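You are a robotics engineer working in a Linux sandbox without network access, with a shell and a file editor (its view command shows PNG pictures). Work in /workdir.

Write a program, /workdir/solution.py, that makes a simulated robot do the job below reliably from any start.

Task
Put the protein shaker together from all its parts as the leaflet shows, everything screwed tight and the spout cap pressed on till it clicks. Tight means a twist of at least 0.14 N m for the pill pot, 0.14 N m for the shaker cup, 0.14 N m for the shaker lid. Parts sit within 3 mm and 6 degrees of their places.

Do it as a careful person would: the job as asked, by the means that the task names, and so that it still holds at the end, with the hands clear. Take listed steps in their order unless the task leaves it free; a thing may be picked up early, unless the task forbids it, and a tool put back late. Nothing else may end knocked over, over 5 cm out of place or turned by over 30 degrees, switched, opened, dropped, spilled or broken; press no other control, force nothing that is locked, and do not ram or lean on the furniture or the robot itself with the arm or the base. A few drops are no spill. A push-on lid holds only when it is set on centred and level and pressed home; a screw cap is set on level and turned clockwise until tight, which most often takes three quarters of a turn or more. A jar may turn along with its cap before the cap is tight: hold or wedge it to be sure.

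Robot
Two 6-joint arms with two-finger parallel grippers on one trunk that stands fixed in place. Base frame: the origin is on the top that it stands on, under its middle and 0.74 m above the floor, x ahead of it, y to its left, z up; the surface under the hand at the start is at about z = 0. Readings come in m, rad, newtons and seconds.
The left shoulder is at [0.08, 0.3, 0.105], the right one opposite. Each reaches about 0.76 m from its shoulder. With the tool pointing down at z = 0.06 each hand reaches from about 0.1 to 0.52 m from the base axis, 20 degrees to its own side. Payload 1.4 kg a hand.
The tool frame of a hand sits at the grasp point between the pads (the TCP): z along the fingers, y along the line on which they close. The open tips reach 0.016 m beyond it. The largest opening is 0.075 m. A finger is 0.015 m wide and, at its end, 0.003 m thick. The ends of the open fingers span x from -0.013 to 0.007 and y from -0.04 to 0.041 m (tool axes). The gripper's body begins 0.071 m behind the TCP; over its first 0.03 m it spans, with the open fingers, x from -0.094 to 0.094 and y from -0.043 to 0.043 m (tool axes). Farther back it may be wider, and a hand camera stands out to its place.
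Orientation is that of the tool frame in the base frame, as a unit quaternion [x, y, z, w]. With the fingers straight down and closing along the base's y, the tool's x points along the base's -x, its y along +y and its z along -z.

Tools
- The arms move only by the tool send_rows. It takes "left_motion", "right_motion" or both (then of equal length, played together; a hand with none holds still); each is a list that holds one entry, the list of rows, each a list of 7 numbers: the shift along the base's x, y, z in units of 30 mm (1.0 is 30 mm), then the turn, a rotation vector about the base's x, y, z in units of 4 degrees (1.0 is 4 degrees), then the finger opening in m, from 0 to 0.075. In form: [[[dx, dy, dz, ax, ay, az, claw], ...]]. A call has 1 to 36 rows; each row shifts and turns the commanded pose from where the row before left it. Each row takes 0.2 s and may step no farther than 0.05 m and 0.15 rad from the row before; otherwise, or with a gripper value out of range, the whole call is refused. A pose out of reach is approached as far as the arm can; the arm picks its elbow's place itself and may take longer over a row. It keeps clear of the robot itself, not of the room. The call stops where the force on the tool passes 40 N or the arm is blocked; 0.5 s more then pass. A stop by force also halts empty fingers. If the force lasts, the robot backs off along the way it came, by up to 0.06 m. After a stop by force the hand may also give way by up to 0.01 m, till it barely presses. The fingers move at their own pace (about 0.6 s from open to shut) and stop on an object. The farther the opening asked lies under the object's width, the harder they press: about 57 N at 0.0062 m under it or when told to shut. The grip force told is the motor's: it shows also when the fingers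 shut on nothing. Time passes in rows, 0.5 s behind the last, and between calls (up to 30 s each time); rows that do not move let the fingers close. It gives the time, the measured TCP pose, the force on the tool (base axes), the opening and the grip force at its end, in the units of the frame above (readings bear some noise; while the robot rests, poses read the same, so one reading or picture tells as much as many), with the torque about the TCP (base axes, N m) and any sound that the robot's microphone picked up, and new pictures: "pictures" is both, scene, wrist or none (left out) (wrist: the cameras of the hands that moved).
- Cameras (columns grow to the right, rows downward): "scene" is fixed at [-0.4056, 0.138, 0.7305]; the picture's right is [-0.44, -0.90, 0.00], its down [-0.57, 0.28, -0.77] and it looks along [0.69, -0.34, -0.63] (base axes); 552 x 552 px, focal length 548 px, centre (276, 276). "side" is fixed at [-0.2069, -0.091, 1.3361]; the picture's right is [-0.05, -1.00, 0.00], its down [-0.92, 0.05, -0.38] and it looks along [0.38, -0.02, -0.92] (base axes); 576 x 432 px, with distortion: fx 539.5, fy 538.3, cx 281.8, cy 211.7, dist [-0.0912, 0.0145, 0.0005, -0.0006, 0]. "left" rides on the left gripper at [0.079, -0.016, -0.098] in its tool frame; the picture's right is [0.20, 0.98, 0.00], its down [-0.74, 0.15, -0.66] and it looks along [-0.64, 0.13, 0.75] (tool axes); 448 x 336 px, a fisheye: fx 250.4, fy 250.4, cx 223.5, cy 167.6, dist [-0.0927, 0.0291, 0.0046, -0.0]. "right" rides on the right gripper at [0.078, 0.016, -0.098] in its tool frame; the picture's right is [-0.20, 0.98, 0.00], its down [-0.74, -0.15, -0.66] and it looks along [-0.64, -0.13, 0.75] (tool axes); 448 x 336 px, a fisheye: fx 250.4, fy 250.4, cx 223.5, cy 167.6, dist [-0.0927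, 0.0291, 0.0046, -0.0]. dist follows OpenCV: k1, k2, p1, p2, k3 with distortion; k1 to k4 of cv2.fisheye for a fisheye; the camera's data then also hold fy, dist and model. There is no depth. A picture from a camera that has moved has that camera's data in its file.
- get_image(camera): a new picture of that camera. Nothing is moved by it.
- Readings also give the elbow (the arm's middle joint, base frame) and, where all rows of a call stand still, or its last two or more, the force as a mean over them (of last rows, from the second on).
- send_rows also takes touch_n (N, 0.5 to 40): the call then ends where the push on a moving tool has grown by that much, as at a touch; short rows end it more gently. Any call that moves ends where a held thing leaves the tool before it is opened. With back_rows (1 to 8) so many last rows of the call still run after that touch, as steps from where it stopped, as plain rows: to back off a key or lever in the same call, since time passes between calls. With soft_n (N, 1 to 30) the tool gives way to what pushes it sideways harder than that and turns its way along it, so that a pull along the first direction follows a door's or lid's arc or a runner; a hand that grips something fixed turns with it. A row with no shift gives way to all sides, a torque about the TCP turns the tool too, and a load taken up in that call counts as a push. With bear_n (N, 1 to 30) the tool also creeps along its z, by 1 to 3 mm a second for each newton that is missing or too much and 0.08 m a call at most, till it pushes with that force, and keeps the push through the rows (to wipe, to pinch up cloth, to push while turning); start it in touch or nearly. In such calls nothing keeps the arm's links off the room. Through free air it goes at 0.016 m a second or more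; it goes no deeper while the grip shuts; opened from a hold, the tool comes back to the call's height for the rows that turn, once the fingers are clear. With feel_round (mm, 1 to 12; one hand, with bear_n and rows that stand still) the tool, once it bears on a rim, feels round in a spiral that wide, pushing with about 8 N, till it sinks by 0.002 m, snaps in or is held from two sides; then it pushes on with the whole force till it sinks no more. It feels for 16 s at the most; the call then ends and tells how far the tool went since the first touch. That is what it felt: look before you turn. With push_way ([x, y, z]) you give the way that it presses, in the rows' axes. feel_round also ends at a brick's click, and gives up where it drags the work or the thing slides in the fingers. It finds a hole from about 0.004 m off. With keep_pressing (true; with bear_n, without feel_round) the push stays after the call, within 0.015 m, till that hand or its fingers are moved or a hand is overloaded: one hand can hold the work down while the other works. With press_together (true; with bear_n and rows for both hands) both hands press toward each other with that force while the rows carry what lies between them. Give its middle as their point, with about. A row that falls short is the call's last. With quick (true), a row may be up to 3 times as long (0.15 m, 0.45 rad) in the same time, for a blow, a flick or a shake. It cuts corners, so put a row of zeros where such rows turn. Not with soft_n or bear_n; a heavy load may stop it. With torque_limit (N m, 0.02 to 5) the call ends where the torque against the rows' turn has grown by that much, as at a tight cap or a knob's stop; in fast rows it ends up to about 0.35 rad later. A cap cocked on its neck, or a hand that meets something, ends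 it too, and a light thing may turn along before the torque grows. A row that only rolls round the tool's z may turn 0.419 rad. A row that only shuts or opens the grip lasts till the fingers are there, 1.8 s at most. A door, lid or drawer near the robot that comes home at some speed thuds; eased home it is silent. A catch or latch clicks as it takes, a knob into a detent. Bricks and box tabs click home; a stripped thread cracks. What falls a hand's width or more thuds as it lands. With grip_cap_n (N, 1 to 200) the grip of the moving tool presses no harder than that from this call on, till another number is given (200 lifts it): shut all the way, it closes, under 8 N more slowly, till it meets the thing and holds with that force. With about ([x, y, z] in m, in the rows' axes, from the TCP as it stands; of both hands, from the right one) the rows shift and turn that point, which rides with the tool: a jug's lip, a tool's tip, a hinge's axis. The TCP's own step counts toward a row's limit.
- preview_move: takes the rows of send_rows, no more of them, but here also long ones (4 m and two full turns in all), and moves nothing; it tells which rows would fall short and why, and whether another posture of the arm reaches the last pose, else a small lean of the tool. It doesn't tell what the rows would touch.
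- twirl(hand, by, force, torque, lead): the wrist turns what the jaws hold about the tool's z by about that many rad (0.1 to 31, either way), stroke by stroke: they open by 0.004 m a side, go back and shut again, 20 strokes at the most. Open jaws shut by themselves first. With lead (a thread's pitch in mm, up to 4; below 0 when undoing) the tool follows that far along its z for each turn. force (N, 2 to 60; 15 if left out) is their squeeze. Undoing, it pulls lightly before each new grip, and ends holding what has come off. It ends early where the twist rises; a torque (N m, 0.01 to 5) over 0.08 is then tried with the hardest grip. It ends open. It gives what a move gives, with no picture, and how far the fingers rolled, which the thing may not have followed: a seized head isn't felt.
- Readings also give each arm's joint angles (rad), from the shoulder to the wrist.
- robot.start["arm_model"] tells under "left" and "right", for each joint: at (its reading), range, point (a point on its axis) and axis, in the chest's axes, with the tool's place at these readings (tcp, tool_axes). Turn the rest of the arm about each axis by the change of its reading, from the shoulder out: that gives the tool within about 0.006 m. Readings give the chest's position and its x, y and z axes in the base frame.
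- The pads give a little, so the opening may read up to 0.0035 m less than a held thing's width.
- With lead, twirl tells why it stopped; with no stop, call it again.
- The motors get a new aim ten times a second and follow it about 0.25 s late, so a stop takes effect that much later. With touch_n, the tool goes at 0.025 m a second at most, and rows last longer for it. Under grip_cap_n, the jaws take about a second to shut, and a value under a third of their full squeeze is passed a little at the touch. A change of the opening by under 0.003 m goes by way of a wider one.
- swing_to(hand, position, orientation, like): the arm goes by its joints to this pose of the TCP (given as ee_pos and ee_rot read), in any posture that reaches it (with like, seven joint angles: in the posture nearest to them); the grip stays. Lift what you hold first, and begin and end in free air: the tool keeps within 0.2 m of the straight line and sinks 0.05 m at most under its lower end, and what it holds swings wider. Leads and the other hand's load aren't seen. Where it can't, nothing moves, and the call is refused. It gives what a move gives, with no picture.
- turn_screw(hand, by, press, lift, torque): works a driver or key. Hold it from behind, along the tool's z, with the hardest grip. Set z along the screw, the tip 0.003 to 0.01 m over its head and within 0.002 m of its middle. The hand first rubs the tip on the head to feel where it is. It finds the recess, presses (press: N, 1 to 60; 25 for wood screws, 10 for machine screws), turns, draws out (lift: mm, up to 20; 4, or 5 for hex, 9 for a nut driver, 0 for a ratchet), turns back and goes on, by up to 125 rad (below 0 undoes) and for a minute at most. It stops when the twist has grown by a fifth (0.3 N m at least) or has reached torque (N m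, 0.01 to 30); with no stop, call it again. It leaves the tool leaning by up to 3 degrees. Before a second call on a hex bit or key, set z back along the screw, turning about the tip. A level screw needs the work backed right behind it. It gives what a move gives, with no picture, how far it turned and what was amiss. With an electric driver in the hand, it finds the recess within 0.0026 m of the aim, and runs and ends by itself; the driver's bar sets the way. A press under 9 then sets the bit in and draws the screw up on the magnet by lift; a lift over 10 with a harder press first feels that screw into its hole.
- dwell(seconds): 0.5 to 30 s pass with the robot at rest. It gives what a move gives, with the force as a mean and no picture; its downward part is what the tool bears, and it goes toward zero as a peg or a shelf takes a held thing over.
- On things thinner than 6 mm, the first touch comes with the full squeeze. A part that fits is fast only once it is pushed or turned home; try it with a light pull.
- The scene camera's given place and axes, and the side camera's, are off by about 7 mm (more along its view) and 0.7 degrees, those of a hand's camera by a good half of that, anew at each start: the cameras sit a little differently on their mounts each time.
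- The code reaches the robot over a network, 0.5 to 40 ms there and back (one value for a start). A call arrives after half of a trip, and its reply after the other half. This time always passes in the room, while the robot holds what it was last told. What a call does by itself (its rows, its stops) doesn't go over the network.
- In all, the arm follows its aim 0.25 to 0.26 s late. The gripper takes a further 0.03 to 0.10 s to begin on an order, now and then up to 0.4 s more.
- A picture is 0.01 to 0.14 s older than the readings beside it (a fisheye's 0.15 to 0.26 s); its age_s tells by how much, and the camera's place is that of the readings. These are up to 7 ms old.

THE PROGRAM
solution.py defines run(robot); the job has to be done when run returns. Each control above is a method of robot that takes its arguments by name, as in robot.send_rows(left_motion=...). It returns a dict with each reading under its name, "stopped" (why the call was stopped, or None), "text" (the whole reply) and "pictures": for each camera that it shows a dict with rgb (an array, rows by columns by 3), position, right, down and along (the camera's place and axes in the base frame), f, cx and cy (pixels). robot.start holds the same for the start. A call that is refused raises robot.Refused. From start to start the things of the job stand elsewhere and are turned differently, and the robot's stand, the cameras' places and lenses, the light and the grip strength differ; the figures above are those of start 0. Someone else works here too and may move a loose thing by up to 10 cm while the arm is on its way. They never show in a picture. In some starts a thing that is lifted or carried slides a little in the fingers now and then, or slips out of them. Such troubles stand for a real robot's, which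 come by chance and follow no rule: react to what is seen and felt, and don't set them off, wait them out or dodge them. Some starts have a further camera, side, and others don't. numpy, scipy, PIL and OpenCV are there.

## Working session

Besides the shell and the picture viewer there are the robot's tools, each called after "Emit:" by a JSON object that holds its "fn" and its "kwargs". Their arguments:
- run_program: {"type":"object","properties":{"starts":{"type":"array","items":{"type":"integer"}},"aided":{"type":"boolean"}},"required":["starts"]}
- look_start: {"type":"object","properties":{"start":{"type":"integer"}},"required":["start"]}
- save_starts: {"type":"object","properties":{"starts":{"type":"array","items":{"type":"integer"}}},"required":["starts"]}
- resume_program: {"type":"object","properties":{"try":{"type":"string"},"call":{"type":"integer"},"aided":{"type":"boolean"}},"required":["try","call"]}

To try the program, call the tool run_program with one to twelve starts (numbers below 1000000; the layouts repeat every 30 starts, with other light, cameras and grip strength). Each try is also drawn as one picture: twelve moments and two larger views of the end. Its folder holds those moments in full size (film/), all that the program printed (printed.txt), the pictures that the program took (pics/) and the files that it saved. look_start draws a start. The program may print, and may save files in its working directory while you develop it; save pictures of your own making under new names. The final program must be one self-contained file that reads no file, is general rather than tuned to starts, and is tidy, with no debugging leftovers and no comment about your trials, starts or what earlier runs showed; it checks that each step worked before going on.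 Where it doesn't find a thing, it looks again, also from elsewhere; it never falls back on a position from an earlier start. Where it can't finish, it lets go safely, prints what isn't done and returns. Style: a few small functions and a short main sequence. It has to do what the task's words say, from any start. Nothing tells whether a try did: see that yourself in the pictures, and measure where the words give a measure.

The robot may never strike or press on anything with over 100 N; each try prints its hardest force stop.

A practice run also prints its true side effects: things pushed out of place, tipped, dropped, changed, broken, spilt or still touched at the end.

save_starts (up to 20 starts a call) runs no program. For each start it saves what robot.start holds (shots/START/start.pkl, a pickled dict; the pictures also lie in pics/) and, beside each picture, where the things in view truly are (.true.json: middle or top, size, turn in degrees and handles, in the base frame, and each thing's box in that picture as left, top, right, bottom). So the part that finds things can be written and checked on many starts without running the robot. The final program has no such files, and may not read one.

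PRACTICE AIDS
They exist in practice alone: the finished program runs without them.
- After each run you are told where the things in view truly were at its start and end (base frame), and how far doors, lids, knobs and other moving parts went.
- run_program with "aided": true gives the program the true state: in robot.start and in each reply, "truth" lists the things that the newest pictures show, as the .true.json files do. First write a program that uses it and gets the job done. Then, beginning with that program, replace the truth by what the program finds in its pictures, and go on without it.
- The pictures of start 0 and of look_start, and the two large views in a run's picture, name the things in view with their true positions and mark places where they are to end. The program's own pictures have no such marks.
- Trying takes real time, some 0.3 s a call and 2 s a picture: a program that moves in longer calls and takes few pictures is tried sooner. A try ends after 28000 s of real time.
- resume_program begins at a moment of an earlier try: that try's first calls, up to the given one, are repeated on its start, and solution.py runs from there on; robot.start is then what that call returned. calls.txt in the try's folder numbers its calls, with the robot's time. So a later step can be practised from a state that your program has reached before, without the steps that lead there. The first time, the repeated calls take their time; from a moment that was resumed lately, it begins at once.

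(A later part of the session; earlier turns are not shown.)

```bash
cd /workdir; pgrep -af "dumpon|xargs"; ls -la ons/ 2>/dev/null; wc -l src/*.py; cat build.sh
```

```text
14281 xargs -P2 -L1 python3 dumpon.py
total 8
drwxr-xr-x  2 agent agent 4096 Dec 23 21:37 .
drwxr-xr-x 15 agent agent 4096 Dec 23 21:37 ..
   178 src/1_geometry.py
    71 src/2_parts.py
   179 src/3_vision.py
   169 src/4_finding.py
   170 src/5_arm.py
   389 src/6_bench.py
   731 src/7_task.py
    33 src/aided.py
    75 src/dev.py
    23 src/drop.py
     4 src/keep.py
   245 src/old_task.py
    11 src/x.py
    12 src/y.py
     7 src/z.py
  2297 total
#!/bin/bash
# ./build.sh extra files -> solution.py
cd /workdir; cat src/[1-7]_*.py "$@" > solution.py; python3 -m py_compile solution.py
```

```bash
cd /workdir; cat src/1_geometry.py src/2_parts.py
```

```text
"""Puts a protein shaker together with two arms. Lengths are in m and poses are 4 x 4 matrices."""
from collections import namedtuple
from contextlib import contextmanager, suppress
from functools import cached_property

import cv2
import numpy as np
from numpy.linalg import inv, norm
from scipy.sparse.csgraph import dijkstra
from scipy.spatial import ConvexHull
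from scipy.spatial.distance import cdist
from scipy.spatial.transform import Rotation

X, Y, Z = range(3)
MM, DEG = 0.001, np.pi / 180


class Trouble(Exception):
    """A step did not go as it should."""


class NoWay(Trouble):
    """An arm cannot get to a place, and has not set out."""


# ---------------------------------------------------------------- geometry

def turn(axis, angle):
    T = np.zeros(np.shape(angle) + (4, 4)) + np.eye(4)
    i, j = (axis + 1) % 3, (axis + 2) % 3
    T[..., i, i] = T[..., j, j] = np.cos(angle)
    T[..., j, i], T[..., i, j] = np.sin(angle), -np.sin(angle)
    return T


def shift(x=0.0, y=0.0, z=0.0):
    T = np.zeros(np.broadcast(x, y, z).shape + (4, 4)) + np.eye(4)
    T[..., X, 3], T[..., Y, 3], T[..., Z, 3] = x, y, z
    return T


def frame(position, axes):
    T = shift(*position)
    T[:3, :3] = axes
    return T


def nudge(twist, pivot):
    """The motion that turns about a pivot by twist[3:] and shifts by twist[:3]."""
    return frame(pivot + twist[:3], Rotation.from_rotvec(twist[3:]).as_matrix()) @ shift(*-pivot)


def difference(A, B):
    """The shift and the rotation vector that lead from pose A to pose B."""
    return np.r_[B[:3, 3] - A[:3, 3], Rotation.from_matrix(B[:3, :3] @ A[:3, :3].T).as_rotvec()]


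def apply(T, points):
    return points @ np.swapaxes(T[..., :3, :3], -1, -2) + (T[..., None, :3, 3] if T.ndim > 2 else T[:3, 3])


def heading(T):
    """Where the x axis of a pose points, seen from above."""
    return np.arctan2(-T[..., X, Y], T[..., Y, Y])


def upright(T):
    return shift(*T[:3, 3]) @ turn(Z, heading(T))


def grid(*axes):
    return np.stack(np.meshgrid(*axes, indexing='ij'), -1).reshape(-1, len(axes))


class Shape:
    """A solid of upright tubes (r in, r out, z0, z1, x) and boxes (pose, low corner, high corner)."""

    def __init__(self, tubes=(), boxes=()):
        self.tubes, self.boxes = np.reshape(tubes, (-1, 5)), list(boxes)
        rims = [(side, radii[side], round(z, 9), x) for *radii, z0, z1, x in self.tubes
                for side in (0, 1) for z in (z0, z1)]
        self.rims = [rim[1:] for rim in rims if rim[1] and rims.count(rim) == 1]

    def hides(self, points, eye, gap):
        """Whether the solid, shrunk by the gap, lies between each point and the eye."""
        d = np.where(np.abs(eye - points) < 1e-9, 1e-9, eye - points)
        hit = np.zeros(len(points), bool)
        for r0, r1, z0, z1, x in self.tubes:
            ends = (np.array([[z0 + gap], [z1 - gap]]) - points[:, Z]) / d[:, Z]
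            t0, t1 = np.maximum(ends.min(0), 0), np.minimum(ends.max(0), 1)
            a = points[:, :2] - [x, 0]
            nearest = np.clip(-(a * d[:, :2]).sum(1) / (d[:, :2]**2).sum(1), t0, t1)
            first, last, least = (norm(a + t[:, None] * d[:, :2], axis=1) for t in (t0, t1, nearest))
            hit |= (t0 < t1) & (least < r1 - gap) & (np.maximum(first, last) > r0 + gap * (r0 > 0))
        for T, low, high in self.boxes:
            ends = (np.array([[low + gap], [high - gap]]) - apply(inv(T), points)) / (d @ T[:3, :3] + 1e-12)
            hit |= np.maximum(ends.min(0).max(1), 0) < np.minimum(ends.max(0).min(1), 1)
        return hit

    def lines(self, eye, step):
        """Points and tangents along all rims, corners and outlines, as seen from the eye."""
        found = []
        for r, z, x in self.rims:
            a = np.linspace(0, 2 * np.pi, int(2 * np.pi * r / step) + 4, endpoint=False)
            found.append((np.c_[x + r * np.cos(a), r * np.sin(a), z + 0 * a], np.c_[-np.sin(a), np.cos(a), 0 * a]))
        for _, r1, z0, z1, x in self.tubes:
            far = np.hypot(eye[X] - x, eye[Y])
            for side in (-1, 1) if far > r1 else ():
                a = np.arctan2(eye[Y], eye[X] - x) + side * np.arccos(r1 / far)
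                found.append(line(*(np.array([x + r1 * np.cos(a), r1 * np.sin(a), z]) for z in (z0, z1)), step))
        for T, low, high in self.boxes:
            for axis, u, v in np.ndindex(3, 2, 2):
                ends = [np.where(np.roll([end, u, v], axis), high, low) for end in (0, 1)]
                found.append(line(*apply(T, np.array(ends)), step))
        return map(np.vstack, zip(*found))


def line(a, b, step):
    """Points and tangents along a straight edge."""
    n = int(norm(b - a) / step) + 1
    return a + np.outer((np.arange(n) + 0.5) / n, b - a), np.tile((b - a) / norm(b - a), (n, 1))


def solid(tubes, fins=()):
    """A shape from sizes in mm: tubes (r in, r out, z0, z1[, x]) and fins (degrees, r0, r1, half width, z0, z1)."""
    return Shape([np.array((tube + (0,))[:5]) * MM for tube in tubes],
                 [(turn(Z, a * DEG), np.array([r0, -w, z0]) * MM, np.array([r1, w, z1]) * MM)
                  for a, r0, r1, w, z0, z1 in fins])


# ---------------------------------------------------------------- kinematics

AXES = (Z, Y, Y, Y, X, Z)
LINKS = shift(np.array([0.02, 0, -0.06, 0, 0, 0.044]), 0, np.array([0, 0.264, 0.245, 0.0738, 0, 0.1668]))
LOWEST = np.array([-2.5, -1.0, 0.3, -1.536, -1.536, -2.059])
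HIGHEST = np.array([2.5, 2.059, 3.054, 1.536, 1.536, 2.059])
LEVERS = np.array([1, 1, 1, 0.6, 0.6, 0.5])
OPEN = 0.075

# The outline of a finger in the tool frame, y counted from its inner face.
FINGER = np.array([(7.3, 21.2, -44.9), (7.4, 7.4, -12), (7.2, 5.9, -3.2), (7.2, 2.8, 14.7), (7.3, 0.4, 17.3),
                   (-6.1, -0.3, 13.4), (-44.9, 1.9, -30)]) * MM

# Balls (x, y, z, radius) that cover a finger, the rest of the right hand, and the links by their joints' frames.
FINGER_BALLS = np.array([(1, 2, 9, 7), (-4, 3, -5, 11), (0, 5, -17, 9), (-22, 4, -24, 13), (-3, 10, -31, 12),
                         (-42, 7, -42, 13), (-2, 14, -52, 12), (-64, 10, -52, 13), (-86, 15, -52, 9)]) * MM
HAND_BALLS = np.array([(x, y, z, r) for x, z, r in ((-85, -80, 18), (-5, -83, 14)) for y in (-30, 0, 30)]
                      + [(-44, 0, -105, 36), (-44, 0, -140, 34), (83, 17, -103, 17), (94, 19, -116, 18),
                         (45, 10, -122, 18), (5, 0, -125, 24)]) * MM
LINK_BALLS = {1: np.array([(0, 0, 0, 52)] + [(0, 0, z, 42) for z in (80, 140, 200, 264)]) * MM,
              2: np.array([(-45, 0, 0, 55)] + [(-60, 0, z, 36) for z in (50, 98, 147, 196, 245)]) * MM,
              3: np.array([(0, 0, 74, 36), (-50, 0, 66, 40)]) * MM}
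WRIST, BODY = 11, len(HAND_BALLS) + sum(map(len, LINK_BALLS.values()))


def chain(q, base):
    """The frames of the six joints and, last, of the tool."""
    frames, T = [], base
    for k, axis in enumerate(AXES):
        frames.append(T @ turn(axis, q[..., k]))
        T = frames[-1] @ LINKS[k]
    return frames + [T]


def angles(T, base):
    """The joint angles that put the tool at a pose; NaN where it is too far."""
    wrist = inv(base) @ T @ inv(LINKS[5])
    yaw = np.arctan2(wrist[..., Y, 3], wrist[..., X, 3])
    M = inv(LINKS[0]) @ turn(Z, -yaw) @ wrist
    pitch = (np.arctan2(M[..., X, Z], M[..., Z, Z]) + 1) % (2 * np.pi) - 1
    r, z = M[..., X, 3] - LINKS[3, Z, 3] * np.sin(pitch), M[..., Z, 3] - LINKS[3, Z, 3] * np.cos(pitch)
    upper, fore, crank = LINKS[1, Z, 3], norm(LINKS[2, :3, 3]), np.arctan2(-LINKS[2, X, 3], LINKS[2, Z, 3])
    cos = (r**2 + z**2 - upper**2 - fore**2) / (2 * upper * fore)
    bend = np.arccos(np.where(np.abs(cos) < 1, cos, np.nan))
    lift = np.arctan2(r, z) - np.arctan2(fore * np.sin(bend), upper + fore * cos)
    return np.stack([yaw, lift, bend + crank, pitch - lift - bend - crank,
                     -np.arcsin(M[..., Y, Z]), np.arctan2(M[..., Y, X], M[..., Y, Y])], -1)


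# ---------------------------------------------------------------- the parts, in the leaflet's order

ROUND = np.arange(-180, 180, 15) * DEG


class Grip:
    """Where the ends of the pads go on a part, in mm (aside is to the hand's left), and the headings that the hand may have."""

    def __init__(self, z, width, x=0, sides=ROUND, aside=0):
        self.z, self.width, self.x, self.sides, self.aside = z * MM, width * MM, x * MM, sides, aside * MM
        self.gape = min(self.width + 0.018, OPEN)

    def poses(self, tilt, sides=None):
        """Poses of the tool in the part's frame. The hand's camera is under the fingers if the tilt is above 0."""
        sides = self.sides if sides is None else sides
        return shift(self.x, 0, self.z) @ turn(Z, sides) @ turn(Y, np.pi - tilt) @ shift(-0.002, self.aside, -0.012)


class Part:
    """A part standing upright. Sizes are given in mm and angles in degrees.

    seat: height of its foot in the finished shaker. grip, tilts: how it is held to be put there.
    waist, spares: other grips, just for moving it. falls: how far it may lie tipped over.
    coloured: the height from which it has its colour. From its leans it falls back on its foot."""

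    def __init__(self, name, colour, shape, seat, grip, tilts, waist=None, falls=(), coloured=0, spares=()):
        self.name, self.colour, self.shape, self.seat, self.coloured = name, colour, shape, seat * MM, coloured * MM
        self.grip, self.tilts, self.waist, self.spares = grip, np.array(tilts) * DEG, waist or grip, spares
        self.corners, _ = shape.lines(np.array([0, 0, 1.0]), 0.004)
        self.radius = max([shape.tubes[0, 1]] + [high[X] for _, _, high in shape.boxes])
        self.reach, self.height = norm(self.corners[:, :2], axis=1).max(), self.corners[:, Z].max()
        self.round = not shape.boxes and not shape.tubes[:, 4].any()
        self.middle = np.array([0, 0, (self.coloured + self.height) / 2])
        self.leans = np.array([0, 0.5, 1]) * max(np.arctan2(2 * self.radius, self.height) - 15 * DEG, 0)
        self.rests = [self.resting(turn(Y, angle * DEG)) for angle in (0, *falls)]

    def resting(self, attitude):
        """The pose in which the part touches the table with its middle over the origin."""
        x, y, _ = apply(attitude, self.middle)
        return shift(-x, -y, -apply(attitude, self.corners)[:, Z].min()) @ attitude


POWDER_POT = Part('powder pot', 'black', solid([(23.1, 28.8, 0, 39.6), (23.1, 24.3, 39.6, 49), (0, 23.1, 0, 3.3)]),
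                  0, Grip(22, 58), (0, 15, 30), falls=(90, 180))
SCOOP = Part('scoop', 'blue', solid([(15.7, 17.9, 0, 20.5), (0, 15.7, 0, 1.5)], [(0, 15.3, 17.3, 5.9, 20.5, 42.3)]),
             4, Grip(42, 12, 12.1, np.array([np.pi])), (0, -12, 8), Grip(11, 36), (90, -90, -148))
PILL_POT = Part('pill pot', 'orange', solid([(25.2, 29, 0, 9.5), (0, 29, 9.5, 12.3), (22.9, 29, 12.3, 28.1), (22.9, 24.4, 28.1, 37.7)]),
                40, Grip(18, 58), (0, 15, 30), Grip(14, 58), (90, 180))
DIVIDER = Part('divider', 'white', solid([(0, 6, 0, 24.2)], [(a, 6, 21.8, 1.2, 0, 13.3) for a in (0, 120, 240)]),
               53, Grip(20.5, 12), (0, 15), falls=(-90, -113))
CUP = Part('cup', 'teal', solid([(23.2, 28.8, 0, 144.5), (23.2, 24.6, 144.5, 162.3), (20.3, 23.2, 151, 154.2)]),
           68.5, Grip(117, 58), (20, 30, 40, 50, 63, 76), falls=(90,))
LOOP = Part('carry loop', 'red', solid([(25.8, 29.6, 0, 7.4), (10.6, 14.6, 0, 7.4, 41.4)]),
            213.4, Grip(8.3, 58, sides=ROUND[np.abs(np.sin(ROUND)) < 0.6]), (30, 38, 45), Grip(7, 29, 41.4, ROUND[9:16]),
            spares=[Grip(7, 5.5, 0, ROUND[side * np.sin(ROUND) > -0.6], side * 27.7) for side in (-1, 1)])
GRID = Part('mixing grid', 'yellow', solid([(19.1, 22.2, 0, 4.6), (0, 5.7, 0, 19.5)]),
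            223.2, Grip(14.3, 11.5), (30, 38, 45), Grip(4, 44), (138, 180))
LID = Part('lid', 'black', solid([(25.2, 28.9, 0, 10), (8.8, 28.9, 10, 14), (8.8, 10.5, 14, 31.8)]),
           222, Grip(24, 22), (34, 40, 47), Grip(8, 58), (90, 136, 180))
CAP = Part('spout cap', 'orange', solid([(11.3, 14.9, 0, 16.5), (0, 14.9, 16.5, 19.5)]), 238.5, Grip(13.3, 30), (34, 40, 47), Grip(10, 30), (90, 180))
PARTS = [POWDER_POT, SCOOP, PILL_POT, DIVIDER, CUP, LOOP, GRID, LID, CAP]


def stack(parts, gap=0.0):
    """The first parts put together, the last a gap over its seat, as one round part that is held by its top vessel."""
    feet = {part: part.seat + gap * (part is parts[-1]) for part in parts if part is not SCOOP}
    tubes = np.vstack([part.shape.tubes + [0, 0, z, z, 0] for part, z in feet.items()])
    top = [part for part in parts if part in (POWDER_POT, PILL_POT, CUP)][-1]
    return Part('shaker', top.colour, Shape(tubes[tubes[:, 4] == 0]), 0, Grip((top.seat + top.grip.z) / MM, 58),
                top.tilts / DEG, falls=(90, 180), coloured=top.seat / MM)
```

```bash
cd /workdir; cat src/3_vision.py
```

```text
# ---------------------------------------------------------------- fitting shapes to pictures

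Sighting = namedtuple('Sighting', 'pose score height ray doubt')
TABLE = -0.17 - 0.1j  # the table's green, as the logarithms of red and blue over green


def camera_pose(picture):
    u, _, vt = np.linalg.svd(np.array([picture['right'], picture['down'], picture['along']]).T)
    return frame(picture['position'], u @ vt)


def ramp(value, zero, one):
    return np.clip((value - zero) / (one - zero), 0, 1)


def colour_cast(chroma):
    """How far off the table's colour is in a picture: it is the greenest of the common colours."""
    edges = np.linspace(-0.205, 0.205, 42)
    counts = np.histogram2d((chroma - TABLE).real, (chroma - TABLE).imag, [edges, edges])[0]
    red, blue = grid(edges[1:] - 0.005, edges[1:] - 0.005).T
    k = np.argmax((cv2.GaussianBlur(counts, (0, 0), 1.5).ravel() - 10) * np.exp(-12 * red - 6 * blue))
    return red[k] + 1j * blue[k] if counts.sum() > 5000 else 0


def colour_maps(image):
    """For each colour, how much each pixel looks like it, from 0 to 1."""
    light = np.log(image + 4)
    chroma = light[..., 0] - light[..., 1] + 0.04 + 1j * (light[..., 2] - light[..., 1])
    chroma -= colour_cast(chroma[light[..., 1] > 3.7])
    strength = np.abs(chroma)

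    def hue(angle, within):
        return ramp(np.abs(np.angle(chroma * np.exp(-1j * angle * DEG))) / DEG, within + 8, within)

    maps = {name: hue(angle, within) * ramp(strength, least, least + 0.12) for name, angle, within, least in
            (('red', -5, 15, 0.2), ('orange', -48, 16, 0.25), ('yellow', -80, 12, 0.2), ('teal', 180, 14, 0.25),
             ('blue', 130, 28, 0.2))}
    maps['green'] = hue(-150, 25) * ramp(strength, 0.05, 0.1) * ramp(strength, 0.5, 0.4)
    shade = light.max(-1) - np.average(light[..., 1], weights=maps['green'] * ramp(light[..., 1], 3.5, 4.2) + 1e-3)
    grey = ramp(strength, 0.25, 0.15) * (1 - maps['green'])
    maps['black'] = np.maximum(grey * ramp(shade, 0.4, 0.1), ramp(shade, -0.5, -0.9) * ramp(strength, 0.5, 0.35))
    maps['white'] = grey * ramp(shade, -0.3, 0.2)
    maps['paper'] = grey * ramp(shade, 0.15, 0.45)
    maps['green'] *= ramp(shade, -1.1, -0.8)
    return {name: values.astype(np.float32) for name, values in maps.items()}


class View:
    """One picture with its lens and its camera's pose."""

    def __init__(self, picture, pose=None):
        self.pose = camera_pose(picture) if pose is None else pose
        self.f = np.array([picture['f'], picture.get('fy', picture['f'])])
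        self.centre = np.array([picture['cx'], picture['cy']], float)
        self.k, self.fisheye = np.array(picture.get('dist', np.zeros(5))), picture.get('model') == 'fisheye'
        self.image = cv2.GaussianBlur(picture['rgb'].astype(np.float32), (0, 0), 0.6)
        self.gx, self.gy = (cv2.Sobel(self.image, cv2.CV_32F, 1 - k, k, scale=1 / 8) for k in (0, 1))
        self.noise = float(np.median(norm(self.gx, axis=2))) + 0.3
        self.free, self.arm = np.pad(np.ones(np.subtract(self.image.shape[:2], 4), np.float32), 2), None
        if self.fisheye:
            rows, columns = np.indices(self.free.shape)
            self.free[np.hypot(columns - self.centre[0], rows - self.centre[1]) > 0.96 * self.f[0]] = 0

    @cached_property
    def colours(self):
        return colour_maps(self.image)

    @property
    def eye(self):
        return self.pose[:3, 3]

    def project(self, points):
        v, k = (points - self.eye) @ self.pose[:3, :3], self.k
        r = np.hypot(v[..., X], v[..., Y]) + 1e-12
        t = np.arctan2(r, v[..., Z]) if self.fisheye else r / np.maximum(v[..., Z], 1e-3)
        s = t**2 if self.fisheye else np.minimum(t**2, 1)
        bent = t * (1 + s * (k[0] + s * (k[1] + s * k[2] * self.fisheye)))
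        return v[..., :2] * (bent / r)[..., None] * self.f + self.centre

    def at(self, image, uv):
        where = np.asarray(uv, np.float32).reshape(len(uv), -1, 2)
        values = [cv2.remap(image, where[k:k + 30000], None, cv2.INTER_LINEAR) for k in range(0, len(uv), 30000)]
        return np.concatenate(values).reshape(uv.shape[:-1] + image.shape[2:])

    def normals(self, points, tangents):
        t = self.project(points + 1e-4 * tangents) - self.project(points)
        return t[..., ::-1] * [-1, 1] / (norm(t, axis=-1, keepdims=True) + 1e-12)

    def edge(self, uv, n):
        """How strong the picture's edge is across the normals n."""
        gx, gy = self.at(self.gx, uv), self.at(self.gy, uv)
        across = norm(gx * n[..., :1] + gy * n[..., 1:], axis=-1)
        return np.maximum(across - norm(gy * n[..., :1] - gx * n[..., 1:], axis=-1), 0)

    def support(self, points, normals, shifts):
        """How well the picture's edges bear out an outline, for each of many shifts of it."""
        some = slice(None, None, len(points) // 70 + 1)
        e = self.edge(self.project(points[some] + shifts[:, None]), normals[some])
        return (e / (e + 6 * self.noise)).mean(1)

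    def match(self, points, normals, reach):
        """Pixels along each normal to the best edge within reach, and that edge's weight."""
        s = np.arange(-reach - 0.5, reach + 0.6, 0.5)
        e = self.edge(self.project(points)[:, None] + s[:, None] * normals[:, None], normals[:, None])
        inner = e[:, 1:-1]
        worth = ((inner >= e[:, :-2]) & (inner > e[:, 2:])) * inner**2 / (inner**2 + (4 * self.noise)**2)
        i, k = np.arange(len(e)), np.argmax(worth * np.exp(-(s[1:-1] / reach)**2), 1)
        a, b, c = e[i, k], e[i, k + 1], e[i, k + 2]
        return s[k + 1] + np.clip(0.25 * (a - c) / (a - 2 * b + c - 1e-9), -0.25, 0.25), worth[i, k]


def unhidden(view, points, others):
    """Which points are in the picture and not behind other shapes."""
    shown = view.at(view.free, view.project(points)) > 0.5
    for other, where in others:
        shown &= ~other.hides(apply(inv(where), points), apply(inv(where), view.eye), -0.3 * MM)
    return shown


def outline(view, shape, pose, others=()):
    """The edges of a shape that neither itself nor other shapes hide: points, and their normals in the picture."""
    eye = apply(inv(pose), view.eye)
    points, tangents = shape.lines(eye, 3 * norm(eye) / view.f[0])
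    shown = ~shape.hides(points, eye, 0.3 * MM)
    points = apply(pose, points)
    shown &= unhidden(view, points, others)
    return points[shown], view.normals(points[shown], tangents[shown] @ pose[:3, :3].T)


def refine(view, edges, pose, pivot, leeway, firm=np.zeros(3)):
    """Moves a pose, but not along the direction firm, till the edges that belong to it lie on the picture's.

    Gives the pose, the share of the edges that were found, and the covariance of its twist about the pivot."""
    prior, moved = np.diag(np.array(leeway)**-2.0) + np.pad(np.outer(firm, firm), (0, 3)) / 0.0002**2, np.zeros(6)
    for reach in (3, 3, 2, 2, 1.5, 1.5):
        points, normals = edges(pose)
        if len(points) < 12:
            return pose, 0.0, inv(prior)
        off, found = view.match(points, normals, reach)
        uv, middle = view.project(points), apply(pose, pivot)
        J = np.stack([((view.project(points + 1e-5 * e) - uv) * normals).sum(1) / 1e-5 for e in np.eye(3)], 1)
        J, step = np.c_[J, np.cross(points - middle, J)], np.zeros(6)
        for _ in range(3):
            weight = found / (1 + (3 * (off - J @ step) / reach)**2)
            doubt = inv(J.T @ (J * weight[:, None]) + prior)
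            step = doubt @ (J.T @ (weight * off) - prior @ moved)
        pose, moved = nudge(step, middle) @ pose, moved + step
    return pose, weight.mean(), doubt


def fit(view, shape, pose, spread, others=(), lean=0.05, firm=False):
    """Finds a shape within about spread of a pose; with firm, at that pose's distance from the camera."""
    points, normals = outline(view, shape, pose, others)
    if len(points) < 12:
        return Sighting(pose, 0.0, 0.0, None, None)
    ray = points.mean(0) - view.eye
    axes = np.linalg.svd(ray[None])[2]
    across = np.linspace(-spread, spread, 2 * min(int(0.7 * spread * view.f[0] / norm(ray)) + 1, 18) + 1)
    shifts = grid([0] if firm else np.linspace(-spread, spread, 5), across, across) @ axes
    best = shifts[np.argmax(view.support(points, normals, shifts) * (1 - 0.05 * norm(shifts, axis=1) / spread))]
    height = apply(inv(pose), points)[:, Z].mean()
    pose, score, doubt = refine(view, lambda T: outline(view, shape, T, others), shift(*best) @ pose,
                                np.array([0, 0, height]), [spread] * 3 + [lean, lean, 0.3], firm * axes[0])
    shown = len(points) / max(len(outline(view, shape, pose)[0]), len(points))
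    return Sighting(pose, score * min(1, 4 * shown), height, ray + best, doubt[:5, :5])


def find_mount(picture, tool, opening):
    """The pose of a hand's camera in the tool frame, set right by where it sees its own fingers."""
    view = View(picture, inv(tool) @ camera_pose(picture))
    fingers = [(FINGER + [0, opening / 2, 0]) * [1, side, 1] for side in (-1, 1)]
    points, tangents = map(np.vstack, zip(*(line(a, b, MM) for f in fingers for a, b in zip(f, f[1:]))))
    shifts = grid(*[np.arange(-13, 14) * MM] * 3)
    start = shift(*shifts[np.argmax(view.support(points, view.normals(points, tangents), shifts))])
    pose, score, _ = refine(view, lambda T: (apply(T, points), view.normals(apply(T, points), tangents)), start,
                            np.zeros(3), [0.004] * 3 + [0.003] * 3)
    return inv(pose) @ view.pose, score
```

```bash
cd /workdir; cat src/4_finding.py
```

```text
# ---------------------------------------------------------------- finding things anywhere on the table

CELL = 0.004
MAP_X, MAP_Y = np.arange(-0.1, 0.85, CELL), np.arange(-0.75, 0.75, CELL)
MAP = grid(MAP_X, MAP_Y, [0.0]).reshape(len(MAP_X), len(MAP_Y), 3)


def on_map(values, points):
    cells = np.clip(np.round((points - MAP[0, 0])[..., :2] / CELL).astype(int), 0, np.subtract(values.shape, 1))
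    return values[cells[..., X], cells[..., Y]]


def seen_from_above(view, colour, height):
    """A map of where a level plane is seen in a colour."""
    return view.at(view.colours[colour] * view.free, view.project(MAP + [0, 0, height]))


def contrast(view, part, pose, others=()):
    """How much more of the part's colour there is within its outline than round it."""
    middle, reach = np.array([0, 0, part.height / 2]), np.hypot(part.reach, part.height / 2) + 0.006
    eye = apply(inv(pose), view.eye)
    axes, across = np.linalg.svd((middle - eye)[None])[2], np.linspace(-reach, reach, 40)
    plane = middle + grid([0.0], across, across) @ axes
    behind = eye + (plane - eye) * (1 + reach / norm(middle - eye))
    inside = part.shape.hides(behind, eye, 0).reshape(40, 40)
    around = cv2.dilate(inside.astype(np.uint8), np.ones((7, 7))).astype(bool) & ~inside
    points = apply(pose, eye + (plane - eye) * (1 - 0.5 * reach / norm(middle - eye)))
    shown = unhidden(view, points, others).reshape(40, 40)
    if (inside & shown).sum() < 0.4 * inside.sum() or not (around & shown).any():
        return 0.0
    colour = view.at(view.colours[part.colour], view.project(points)).reshape(40, 40)
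    return (colour[inside & shown].mean() - colour[around & shown].mean()) * ((inside & shown).sum() / inside.sum())**0.5


def tint(view, part, pose, others):
    """How much of a part's outline, as far as it is in sight, has the part's colour beside it."""
    points, _ = outline(view, part.shape, pose, others)
    colour = cv2.dilate(view.colours[part.colour], np.ones((4, 4)))
    return view.at(colour, view.project(points)).mean() if len(points) else 0.0


def explained(view, shape, pose, others):
    """How much of the picture's edges a shape accounts for; lines that fall together count once."""
    points, normals = outline(view, shape, pose, others)
    if len(points) < 12:
        return -np.inf
    uv = view.project(points)
    e = view.edge(uv[:, None] + np.array([-0.7, 0, 0.7])[:, None] * normals[:, None], normals[:, None]).max(1)
    return ((e / (e + 6 * view.noise) - 0.25) / np.exp(-cdist(uv, uv, 'sqeuclidean') / 8).sum(1)).sum()


def spun(part, pose, angle):
    """A pose of a part, turned about the vertical through its middle."""
    middle = apply(pose, part.middle)
    return shift(*middle) @ turn(Z, angle) @ shift(*-middle) @ pose


def fit_part(view, part, pose, spread, others, lean):
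    """Finds a part within about spread of a pose, whichever way it is turned."""
    def support(T):
        points, normals = outline(view, part.shape, T, others)
        return view.support(points, normals, near).max() if len(points) > 12 else 0

    if part.round and abs(pose[Z, Z]) > 0.95 or not unhidden(view, apply(pose, part.corners), ()).any():
        return fit(view, part.shape, pose, spread, others, lean)
    near = grid(*[np.linspace(-1, 1, 11) * min(spread, 0.02)] * 2, [0.0])
    seen = fit(view, part.shape, max(spun(part, pose, ROUND), key=support), spread, others, lean)
    best = max(spun(part, seen.pose, np.arange(0, 360, 6) * DEG), key=lambda T: explained(view, part.shape, T, others))
    return seen if np.allclose(best, seen.pose) else fit(view, part.shape, best, 0.004, others, lean / 2)


def blobs(view, part, rest, wanted):
    """The middles of the patches of a part's colour and about its size, the likeliest first."""
    corners = apply(rest, part.corners[part.corners[:, Z] >= part.coloured])
    size, bottom, top = np.ptp(corners[:, :2], axis=0).max(), corners[:, Z].min(), corners[:, Z].max()
    low = min((top - bottom) / 2, 0.025)
    colour = np.minimum(*(seen_from_above(view, part.colour, z) for z in (bottom + low, max(bottom + low, top - 0.05))))
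    patches = cv2.morphologyEx((colour > 0.4).astype(np.uint8), cv2.MORPH_CLOSE, np.ones((3, 3)))
    _, _, boxes, middles = cv2.connectedComponentsWithStats(patches)
    found, green = [], cv2.blur(seen_from_above(view, 'green', 0), (round(size / CELL) + 12,) * 2)
    for box, (j, i) in zip(boxes[1:], np.round(middles[1:]).astype(int)):
        slant = norm((MAP[i, j] - view.eye)[:2]) / view.eye[Z]
        misfit = abs(np.log(CELL * box[2:4].max() / (size + slant * low)))
        if misfit < 0.8 and wanted(MAP[i, j]):
            found.append((misfit - 2 * green[i, j], i, j))
    return [MAP[i, j] for _, i, j in sorted(found)]


def likeness(view, part, pose, spread, others):
    """How well a picture shows a part resting at about a pose, and the pose that it would then have."""
    seen = fit_part(view, part, pose, spread, others, 0.03)
    if not seen.score:
        return 0.0, pose
    pose = spun(part, pose, heading(seen.pose) - heading(pose))
    found, expected = (apply(T, np.array([0, 0, seen.height])) - view.eye for T in (seen.pose, pose))
    stretch = expected[Z] / found[Z]
    like = seen.score * contrast(view, part, seen.pose, others) * np.exp(-((stretch - 1) / 0.12)**2)
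    return max(like, 0), shift(*stretch * found - expected) @ pose


def candidates(view, part, rest, others, wanted):
    """Where a picture shows something like a part, at places that are wanted: (likeness, pose) for each."""
    spread = 0.012 + 0.12 * part.height + (part.reach - part.radius) / 2
    return [likeness(view, part, shift(*blob) @ rest, spread, others) for blob in blobs(view, part, rest, wanted)[:4]]


def leaflet_support(view, poses):
    """How well a picture shows a leaflet at each pose: paper within its outline, none round it, table before it."""
    def sample(colour, up, along):
        up, along = grid(up, along).T
        points = np.c_[0.13 * up * np.where(up < 0, 2, 1), 0.21 * along, 0.265 * np.maximum(up, 0)]
        return view.at(colour * view.free, view.project(apply(poses, points))).mean(1)

    wide, high = np.linspace(-0.9, 0.9, 7), np.linspace(0.1, 0.9, 5)
    paper, green = (cv2.blur(view.colours[name], (5, 5)) for name in ('paper', 'green'))
    facing = apply(inv(poses), view.eye[None])[:, 0] @ [-0.265, 0, 0.13] > 0
    return facing * (sample(paper, high, wide) + sample(paper - green, [0.04], wide)
                     + sample(green - paper, [-0.05], wide) + sample(paper, [0.95], wide) - sample(paper, [1.06], wide)
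                     + sample(paper, high, [-0.94, 0.94]) - sample(paper, high, [-1.07, 1.07]))


class Surroundings:
    """The leaflets, walls round the table but at its front, and low clutter wherever it has not been seen bare.

    The leaflet's pose is at the middle of its lower edge, with x pointing into it. A second one is taken to stand
    in line with it, from where the table to its right is no longer seen."""

    def __init__(self, views):
        self.leaflet, self.bare = np.eye(4), np.zeros(MAP.shape[:2], np.uint8)
        self.place_leaflet(views, np.arange(0.2, 0.7, 0.02), np.arange(-0.4, 0.6, 0.02), np.arange(-30, 121, 5))
        self.review(views)
        self.table = np.any([seen_from_above(view, 'green', 0) > 0.5 for view in views if not view.fisheye], 0)
        self.mark_bare(False)

    def place_leaflet(self, views, *ranges):
        x, y, angle = grid(*ranges).T
        poses = self.leaflet @ shift(x, y) @ turn(Z, angle * DEG)
        self.leaflet = poses[np.argmax(sum(leaflet_support(view, poses) for view in views))]

    def review(self, views):
        self.place_leaflet(views, *[np.linspace(-0.04, 0.04, 17)] * 2, np.arange(-6, 7))

    def mark_bare(self, cells):
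        self.bare |= cells
        self.clear = CELL * cv2.distanceTransform(np.pad(self.bare[1:-1, 1:-1], 1), cv2.DIST_L2, 5)
        table = cv2.morphologyEx(self.table | self.bare, cv2.MORPH_OPEN, np.ones((15, 15))) > 0
        free = np.vstack([MAP[table][:, :2], grid([-0.2, 0.3], [-0.42, 0.42])])
        self.walls = ConvexHull(np.vstack([free, free - 0.3 * self.leaflet[:2, X]])).equations
        line = grid([0.05], np.arange(-0.27, -0.52, -0.01), [0.0])
        shown = on_map(cv2.morphologyEx(self.table | self.bare, cv2.MORPH_CLOSE, np.ones((13, 13))), apply(self.leaflet, line))
        self.second = line[np.argmin(np.r_[shown[:-1], 0]), Y] + 0.02
        self.boards = Shape(boxes=[(turn(Y, np.arctan2(0.13, 0.265)), np.array([0, low, 0]), np.array([0.01, high, 0.295]))
                                   for low, high in ((-0.21, 0.21), (-1, self.second))])

    def beside(self, y):
        """How far a place along the leaflets' line is from both."""
        return np.minimum(np.abs(y) - 0.21, y - self.second)

    def in_front(self, point):
        x, y, _ = apply(inv(self.leaflet), point)
        return x < (0.19 if self.beside(y) > 0 else 0.01) and min(norm(point[:2] - [0.06, y]) for y in (-0.3, 0.3)) < 0.8

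    def distance(self, points):
        x, y, z = np.moveaxis(apply(inv(self.leaflet), points), -1, 0)
        board = np.maximum.reduce([(0.13 * z - 0.265 * x) / 0.295, z - 0.265, self.beside(y)])
        clutter = np.hypot(on_map(self.clear, points), np.maximum(z - 0.03, 0))
        walls = -(points[..., :2] @ self.walls[:, :2].T + self.walls[:, 2]).max(-1)
        return np.minimum.reduce([board - 0.01, 0.19 - x, walls - 0.03, points[..., X] + 0.2, clutter])
```

```bash
cd /workdir; cat src/5_arm.py
```

```text
# ---------------------------------------------------------------- the arms

STIFFNESS = np.array([400, 480, 320, 13, 13, 13])

# An arm's errors, as expected and their spread: six joints, the sag of the wrist, the base's place and its lean.
ERRORS = np.r_[np.array([0, 0.5, 0.3, 0, 0, 0, 0.8]) * DEG, 0, 0, 0, 0, -0.9 * DEG]
ERROR_SPREAD = np.r_[np.array([0.5, 0.7, 0.7, 2, 2, 4, 0.3]) * DEG, 0.009, 0.006, 0.003, 0.4 * DEG, 0.4 * DEG]


class Arm:
    """One arm. Its poses are true ones: the errors of its joints' readings, as far as known, are allowed for."""

    def __init__(self, robot, name, errors):
        self.robot, self.name, self.errors, self.side = robot, name, errors, 1 if name == 'left' else -1
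        self.plinth, self.reply, self.opening = shift(0.06, 0.3 * self.side, 0.1053), robot.start, OPEN
        self.aim, self.target, self.rest, self.load, self.held = self.reading, self.pose, self.q, None, None
        self.shunned, self.rays, self.snapped, self.span = [], [], False, 0.0
        self.mount, _ = find_mount(robot.start['pictures'][name], self.reading, self.read('width'))

    def read(self, what):
        return np.array(self.reply[f'{self.name}_{what}'])

    @property
    def joints(self):
        """The angles as read."""
        a = np.delete(self.read('joint angles'), 2) - [0, 0, 0, 0, np.pi / 2, 0]
        return a * [-self.side, 1, 1, 1, -self.side, -self.side]

    @property
    def reading(self):
        return chain(self.joints, self.plinth)[-1]

    @property
    def base(self):
        return self.plinth @ nudge(np.r_[self.errors[7:], 0], np.zeros(3))

    @property
    def q(self):
        return self.joints + self.error(self.joints)

    @property
    def pose(self):
        return chain(self.q, self.base)[-1]

    def error(self, q):
        """True less read angles."""
        return self.errors[:6] + self.errors[6] * sag(q)

    def solve(self, poses):
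        """The true angles for poses of the tool; NaN where they are out of reach."""
        q = angles(poses, self.base)
        read = q - self.error(q)
        return np.where(np.all((read > LOWEST + 0.04) & (read < HIGHEST - 0.04), -1, keepdims=True), q, np.nan)

    def jacobian(self, q, point):
        """How a point that rides with the tool shifts, and how it turns, with each joint."""
        joints = [(T[:3, axis], T[:3, 3]) for T, axis in zip(chain(q, self.base), AXES)]
        return np.array([np.r_[np.cross(axis, point - origin), axis] for axis, origin in joints]).T

    def balls(self, q, opening, skip=()):
        """Centres and radii of balls that cover the arm and what it carries."""
        fingers = [(FINGER_BALLS + [0, opening / 2, 0, 0]) * [1, side, 1, 1] for side in (-1, 1)]
        hand = [HAND_BALLS * [1, -self.side, 1, 1]] + fingers
        if self.load and self.load not in skip:
            cover = cover_of(self.load)
            hand.append(np.c_[apply(self.held, cover[:, :3]), cover[:, 3]])
        frames, links = chain(q, self.base), {**LINK_BALLS, 6: np.vstack(hand)}
        return (np.concatenate([apply(frames[k], b[:, :3]) for k, b in links.items()], -2),
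                np.concatenate([b[:, 3] for b in links.values()]))

    def send(self, aims, rest=1, **options):
        """Plays read poses as rows, and then rests. Raises Trouble if the arm is stopped or falls short, and shuns that place."""
        steps = [difference(A, B) / ([0.03] * 3 + [4 * DEG] * 3) for A, B in zip([self.aim, *aims], aims)]
        rows = [[*map(float, step), float(self.opening)] for step in steps + [np.zeros(6)] * rest]
        self.aim = aims[-1] if len(aims) else self.aim
        for first in range(0, len(rows), 36):
            try:
                self.reply = self.robot.send_rows(**{f'{self.name}_motion': [rows[first:first + 36]]}, **options)
            except self.robot.Refused as refusal:
                self.reply = {**self.robot.dwell(seconds=0.5), 'stopped': str(refusal)}
            text, stop = self.reply['text'], self.reply['stopped'] or ''
            self.snapped |= 'snap' in text or 'click' in text
            if stop or 'out of reach' in text:
                self.aim, self.target = self.reading, self.pose
                self.shunned += [self.q] * ('torque' not in stop and 'held thing' not in stop)
                raise Trouble(stop or f'the {self.name} arm cannot reach')
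        if self.load and self.read('width') < self.span - 0.003:
            self.span = self.read('width')
            raise Trouble(f'the {self.load.name} has slipped')

    def follow(self, path, pace=1.0, push=0.0, **options):
        """Goes through closely spaced true angles. With push, the tool bears down with that many newtons."""
        if np.isnan(path).any():
            raise Trouble(f'the {self.name} arm cannot reach')
        poses = chain(path, self.base)[-1]
        self.target = poses[-1]
        bearing = np.array([-push * self.jacobian(q, T[:3, 3])[Z] / STIFFNESS for q, T in zip(path, poses)])
        path = np.vstack([angles(self.aim, self.plinth), (path - self.error(path) + bearing)[1:]])
        poses = chain(path, self.plinth)[-1]
        steps = np.array([difference(A, B) for A, B in zip(poses, poses[1:])])
        effort = np.maximum(norm(steps[:, :3], axis=1) / 0.035, norm(steps[:, 3:], axis=1) / 0.125) / pace
        done = np.r_[0, np.cumsum(effort + 1e-9)]
        marks = np.linspace(0, done[-1], int(done[-1]) + 2)[1:]
        path = np.stack([np.interp(marks, done, joint) for joint in path.T], 1)
        self.send(chain(path, self.plinth)[-1], **options)

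    def glide(self, pose, **options):
        """Goes to a pose on a straight line."""
        start = self.target
        twist = difference(start, pose)
        poses = np.array([nudge(s * twist, start[:3, 3]) @ start for s in np.linspace(0, 1, 12)])
        self.follow(angles(poses, self.base), **options)

    def trim(self, axes):
        """Makes up along some axes for what the readings say the load, or else the tool, is still off its target."""
        for _ in range(5):
            miss = ((self.target - self.pose) @ (np.eye(4) if self.load is None else self.held))[:3, 3] * axes
            if norm(miss * [1, 1, 0.4]) < 0.0004:
                break
            self.aim = shift(*-0.8 * miss) @ self.aim
            self.glide(self.target, rest=0)

    def home_in(self, pose, axes=(1, 1, 1), pace=0.3):
        self.glide(pose, pace=pace)
        self.trim(axes)

    def grip(self, opening, force=200, **options):
        self.opening = min(opening, OPEN)
        self.send([], grip_cap_n=force, **options)

    def view(self, fresh=True):
        """A picture from the hand's camera, with the hand itself masked out."""
        if fresh:
            self.send([], pictures='wrist')
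        view = View(self.reply['pictures'][self.name], self.mount)
        view.arm, view.read = self, self.joints
        self.place(view)
        self.blot(view)
        return view

    def blot(self, view):
        """Masks out those parts of the hand that are nearer to a camera than the fingertips are."""
        finger = np.vstack([FINGER, [(0.008, 0.022, -0.07), (-0.045, 0, -0.07)]]) + [0, self.read('width') / 2, 0]
        for body in (finger, finger * [1, -1, 1], grid([-0.09, 0.008], np.linspace(-0.06, 0.06, 5), [-0.068, -0.1])):
            body = apply(self.pose, body)
            if norm(body.mean(0) - view.eye) < norm(self.pose[:3, 3] - view.eye) + 0.01:
                cv2.fillConvexPoly(view.free, cv2.convexHull(np.round(view.project(body)).astype(np.int32)), 0)
        view.free = cv2.erode(view.free, np.ones((3, 3)))

    def place(self, view):
        """Sets the camera's pose of one of this arm's pictures by what is known now, and gives its true angles."""
        q = view.read + self.error(view.read)
        view.pose = chain(q, self.base)[-1] @ self.mount
        return q


def sag(q):
    """How the joints of the wrist give way to the weight of the hand."""
    pitch, swing, shares = q[..., 1:4].sum(-1), q[..., 4], np.zeros_like(q)
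    shares[..., 3], shares[..., 4] = np.sin(pitch) * np.cos(swing), 0.55 * np.cos(pitch) * np.sin(swing)
    return shares


def cover_of(part):
    """Balls (x, y, z, radius) that cover a part."""
    heights = np.linspace(0.01, max(part.height - 0.015, 0.01), int(part.height / 0.025) + 1)
    return np.array([(0, 0, z, part.radius) for z in heights]
                    + [(x, 0, z1 / 2, r1) for _, r1, _, z1, x in part.shape.tubes if x])
```

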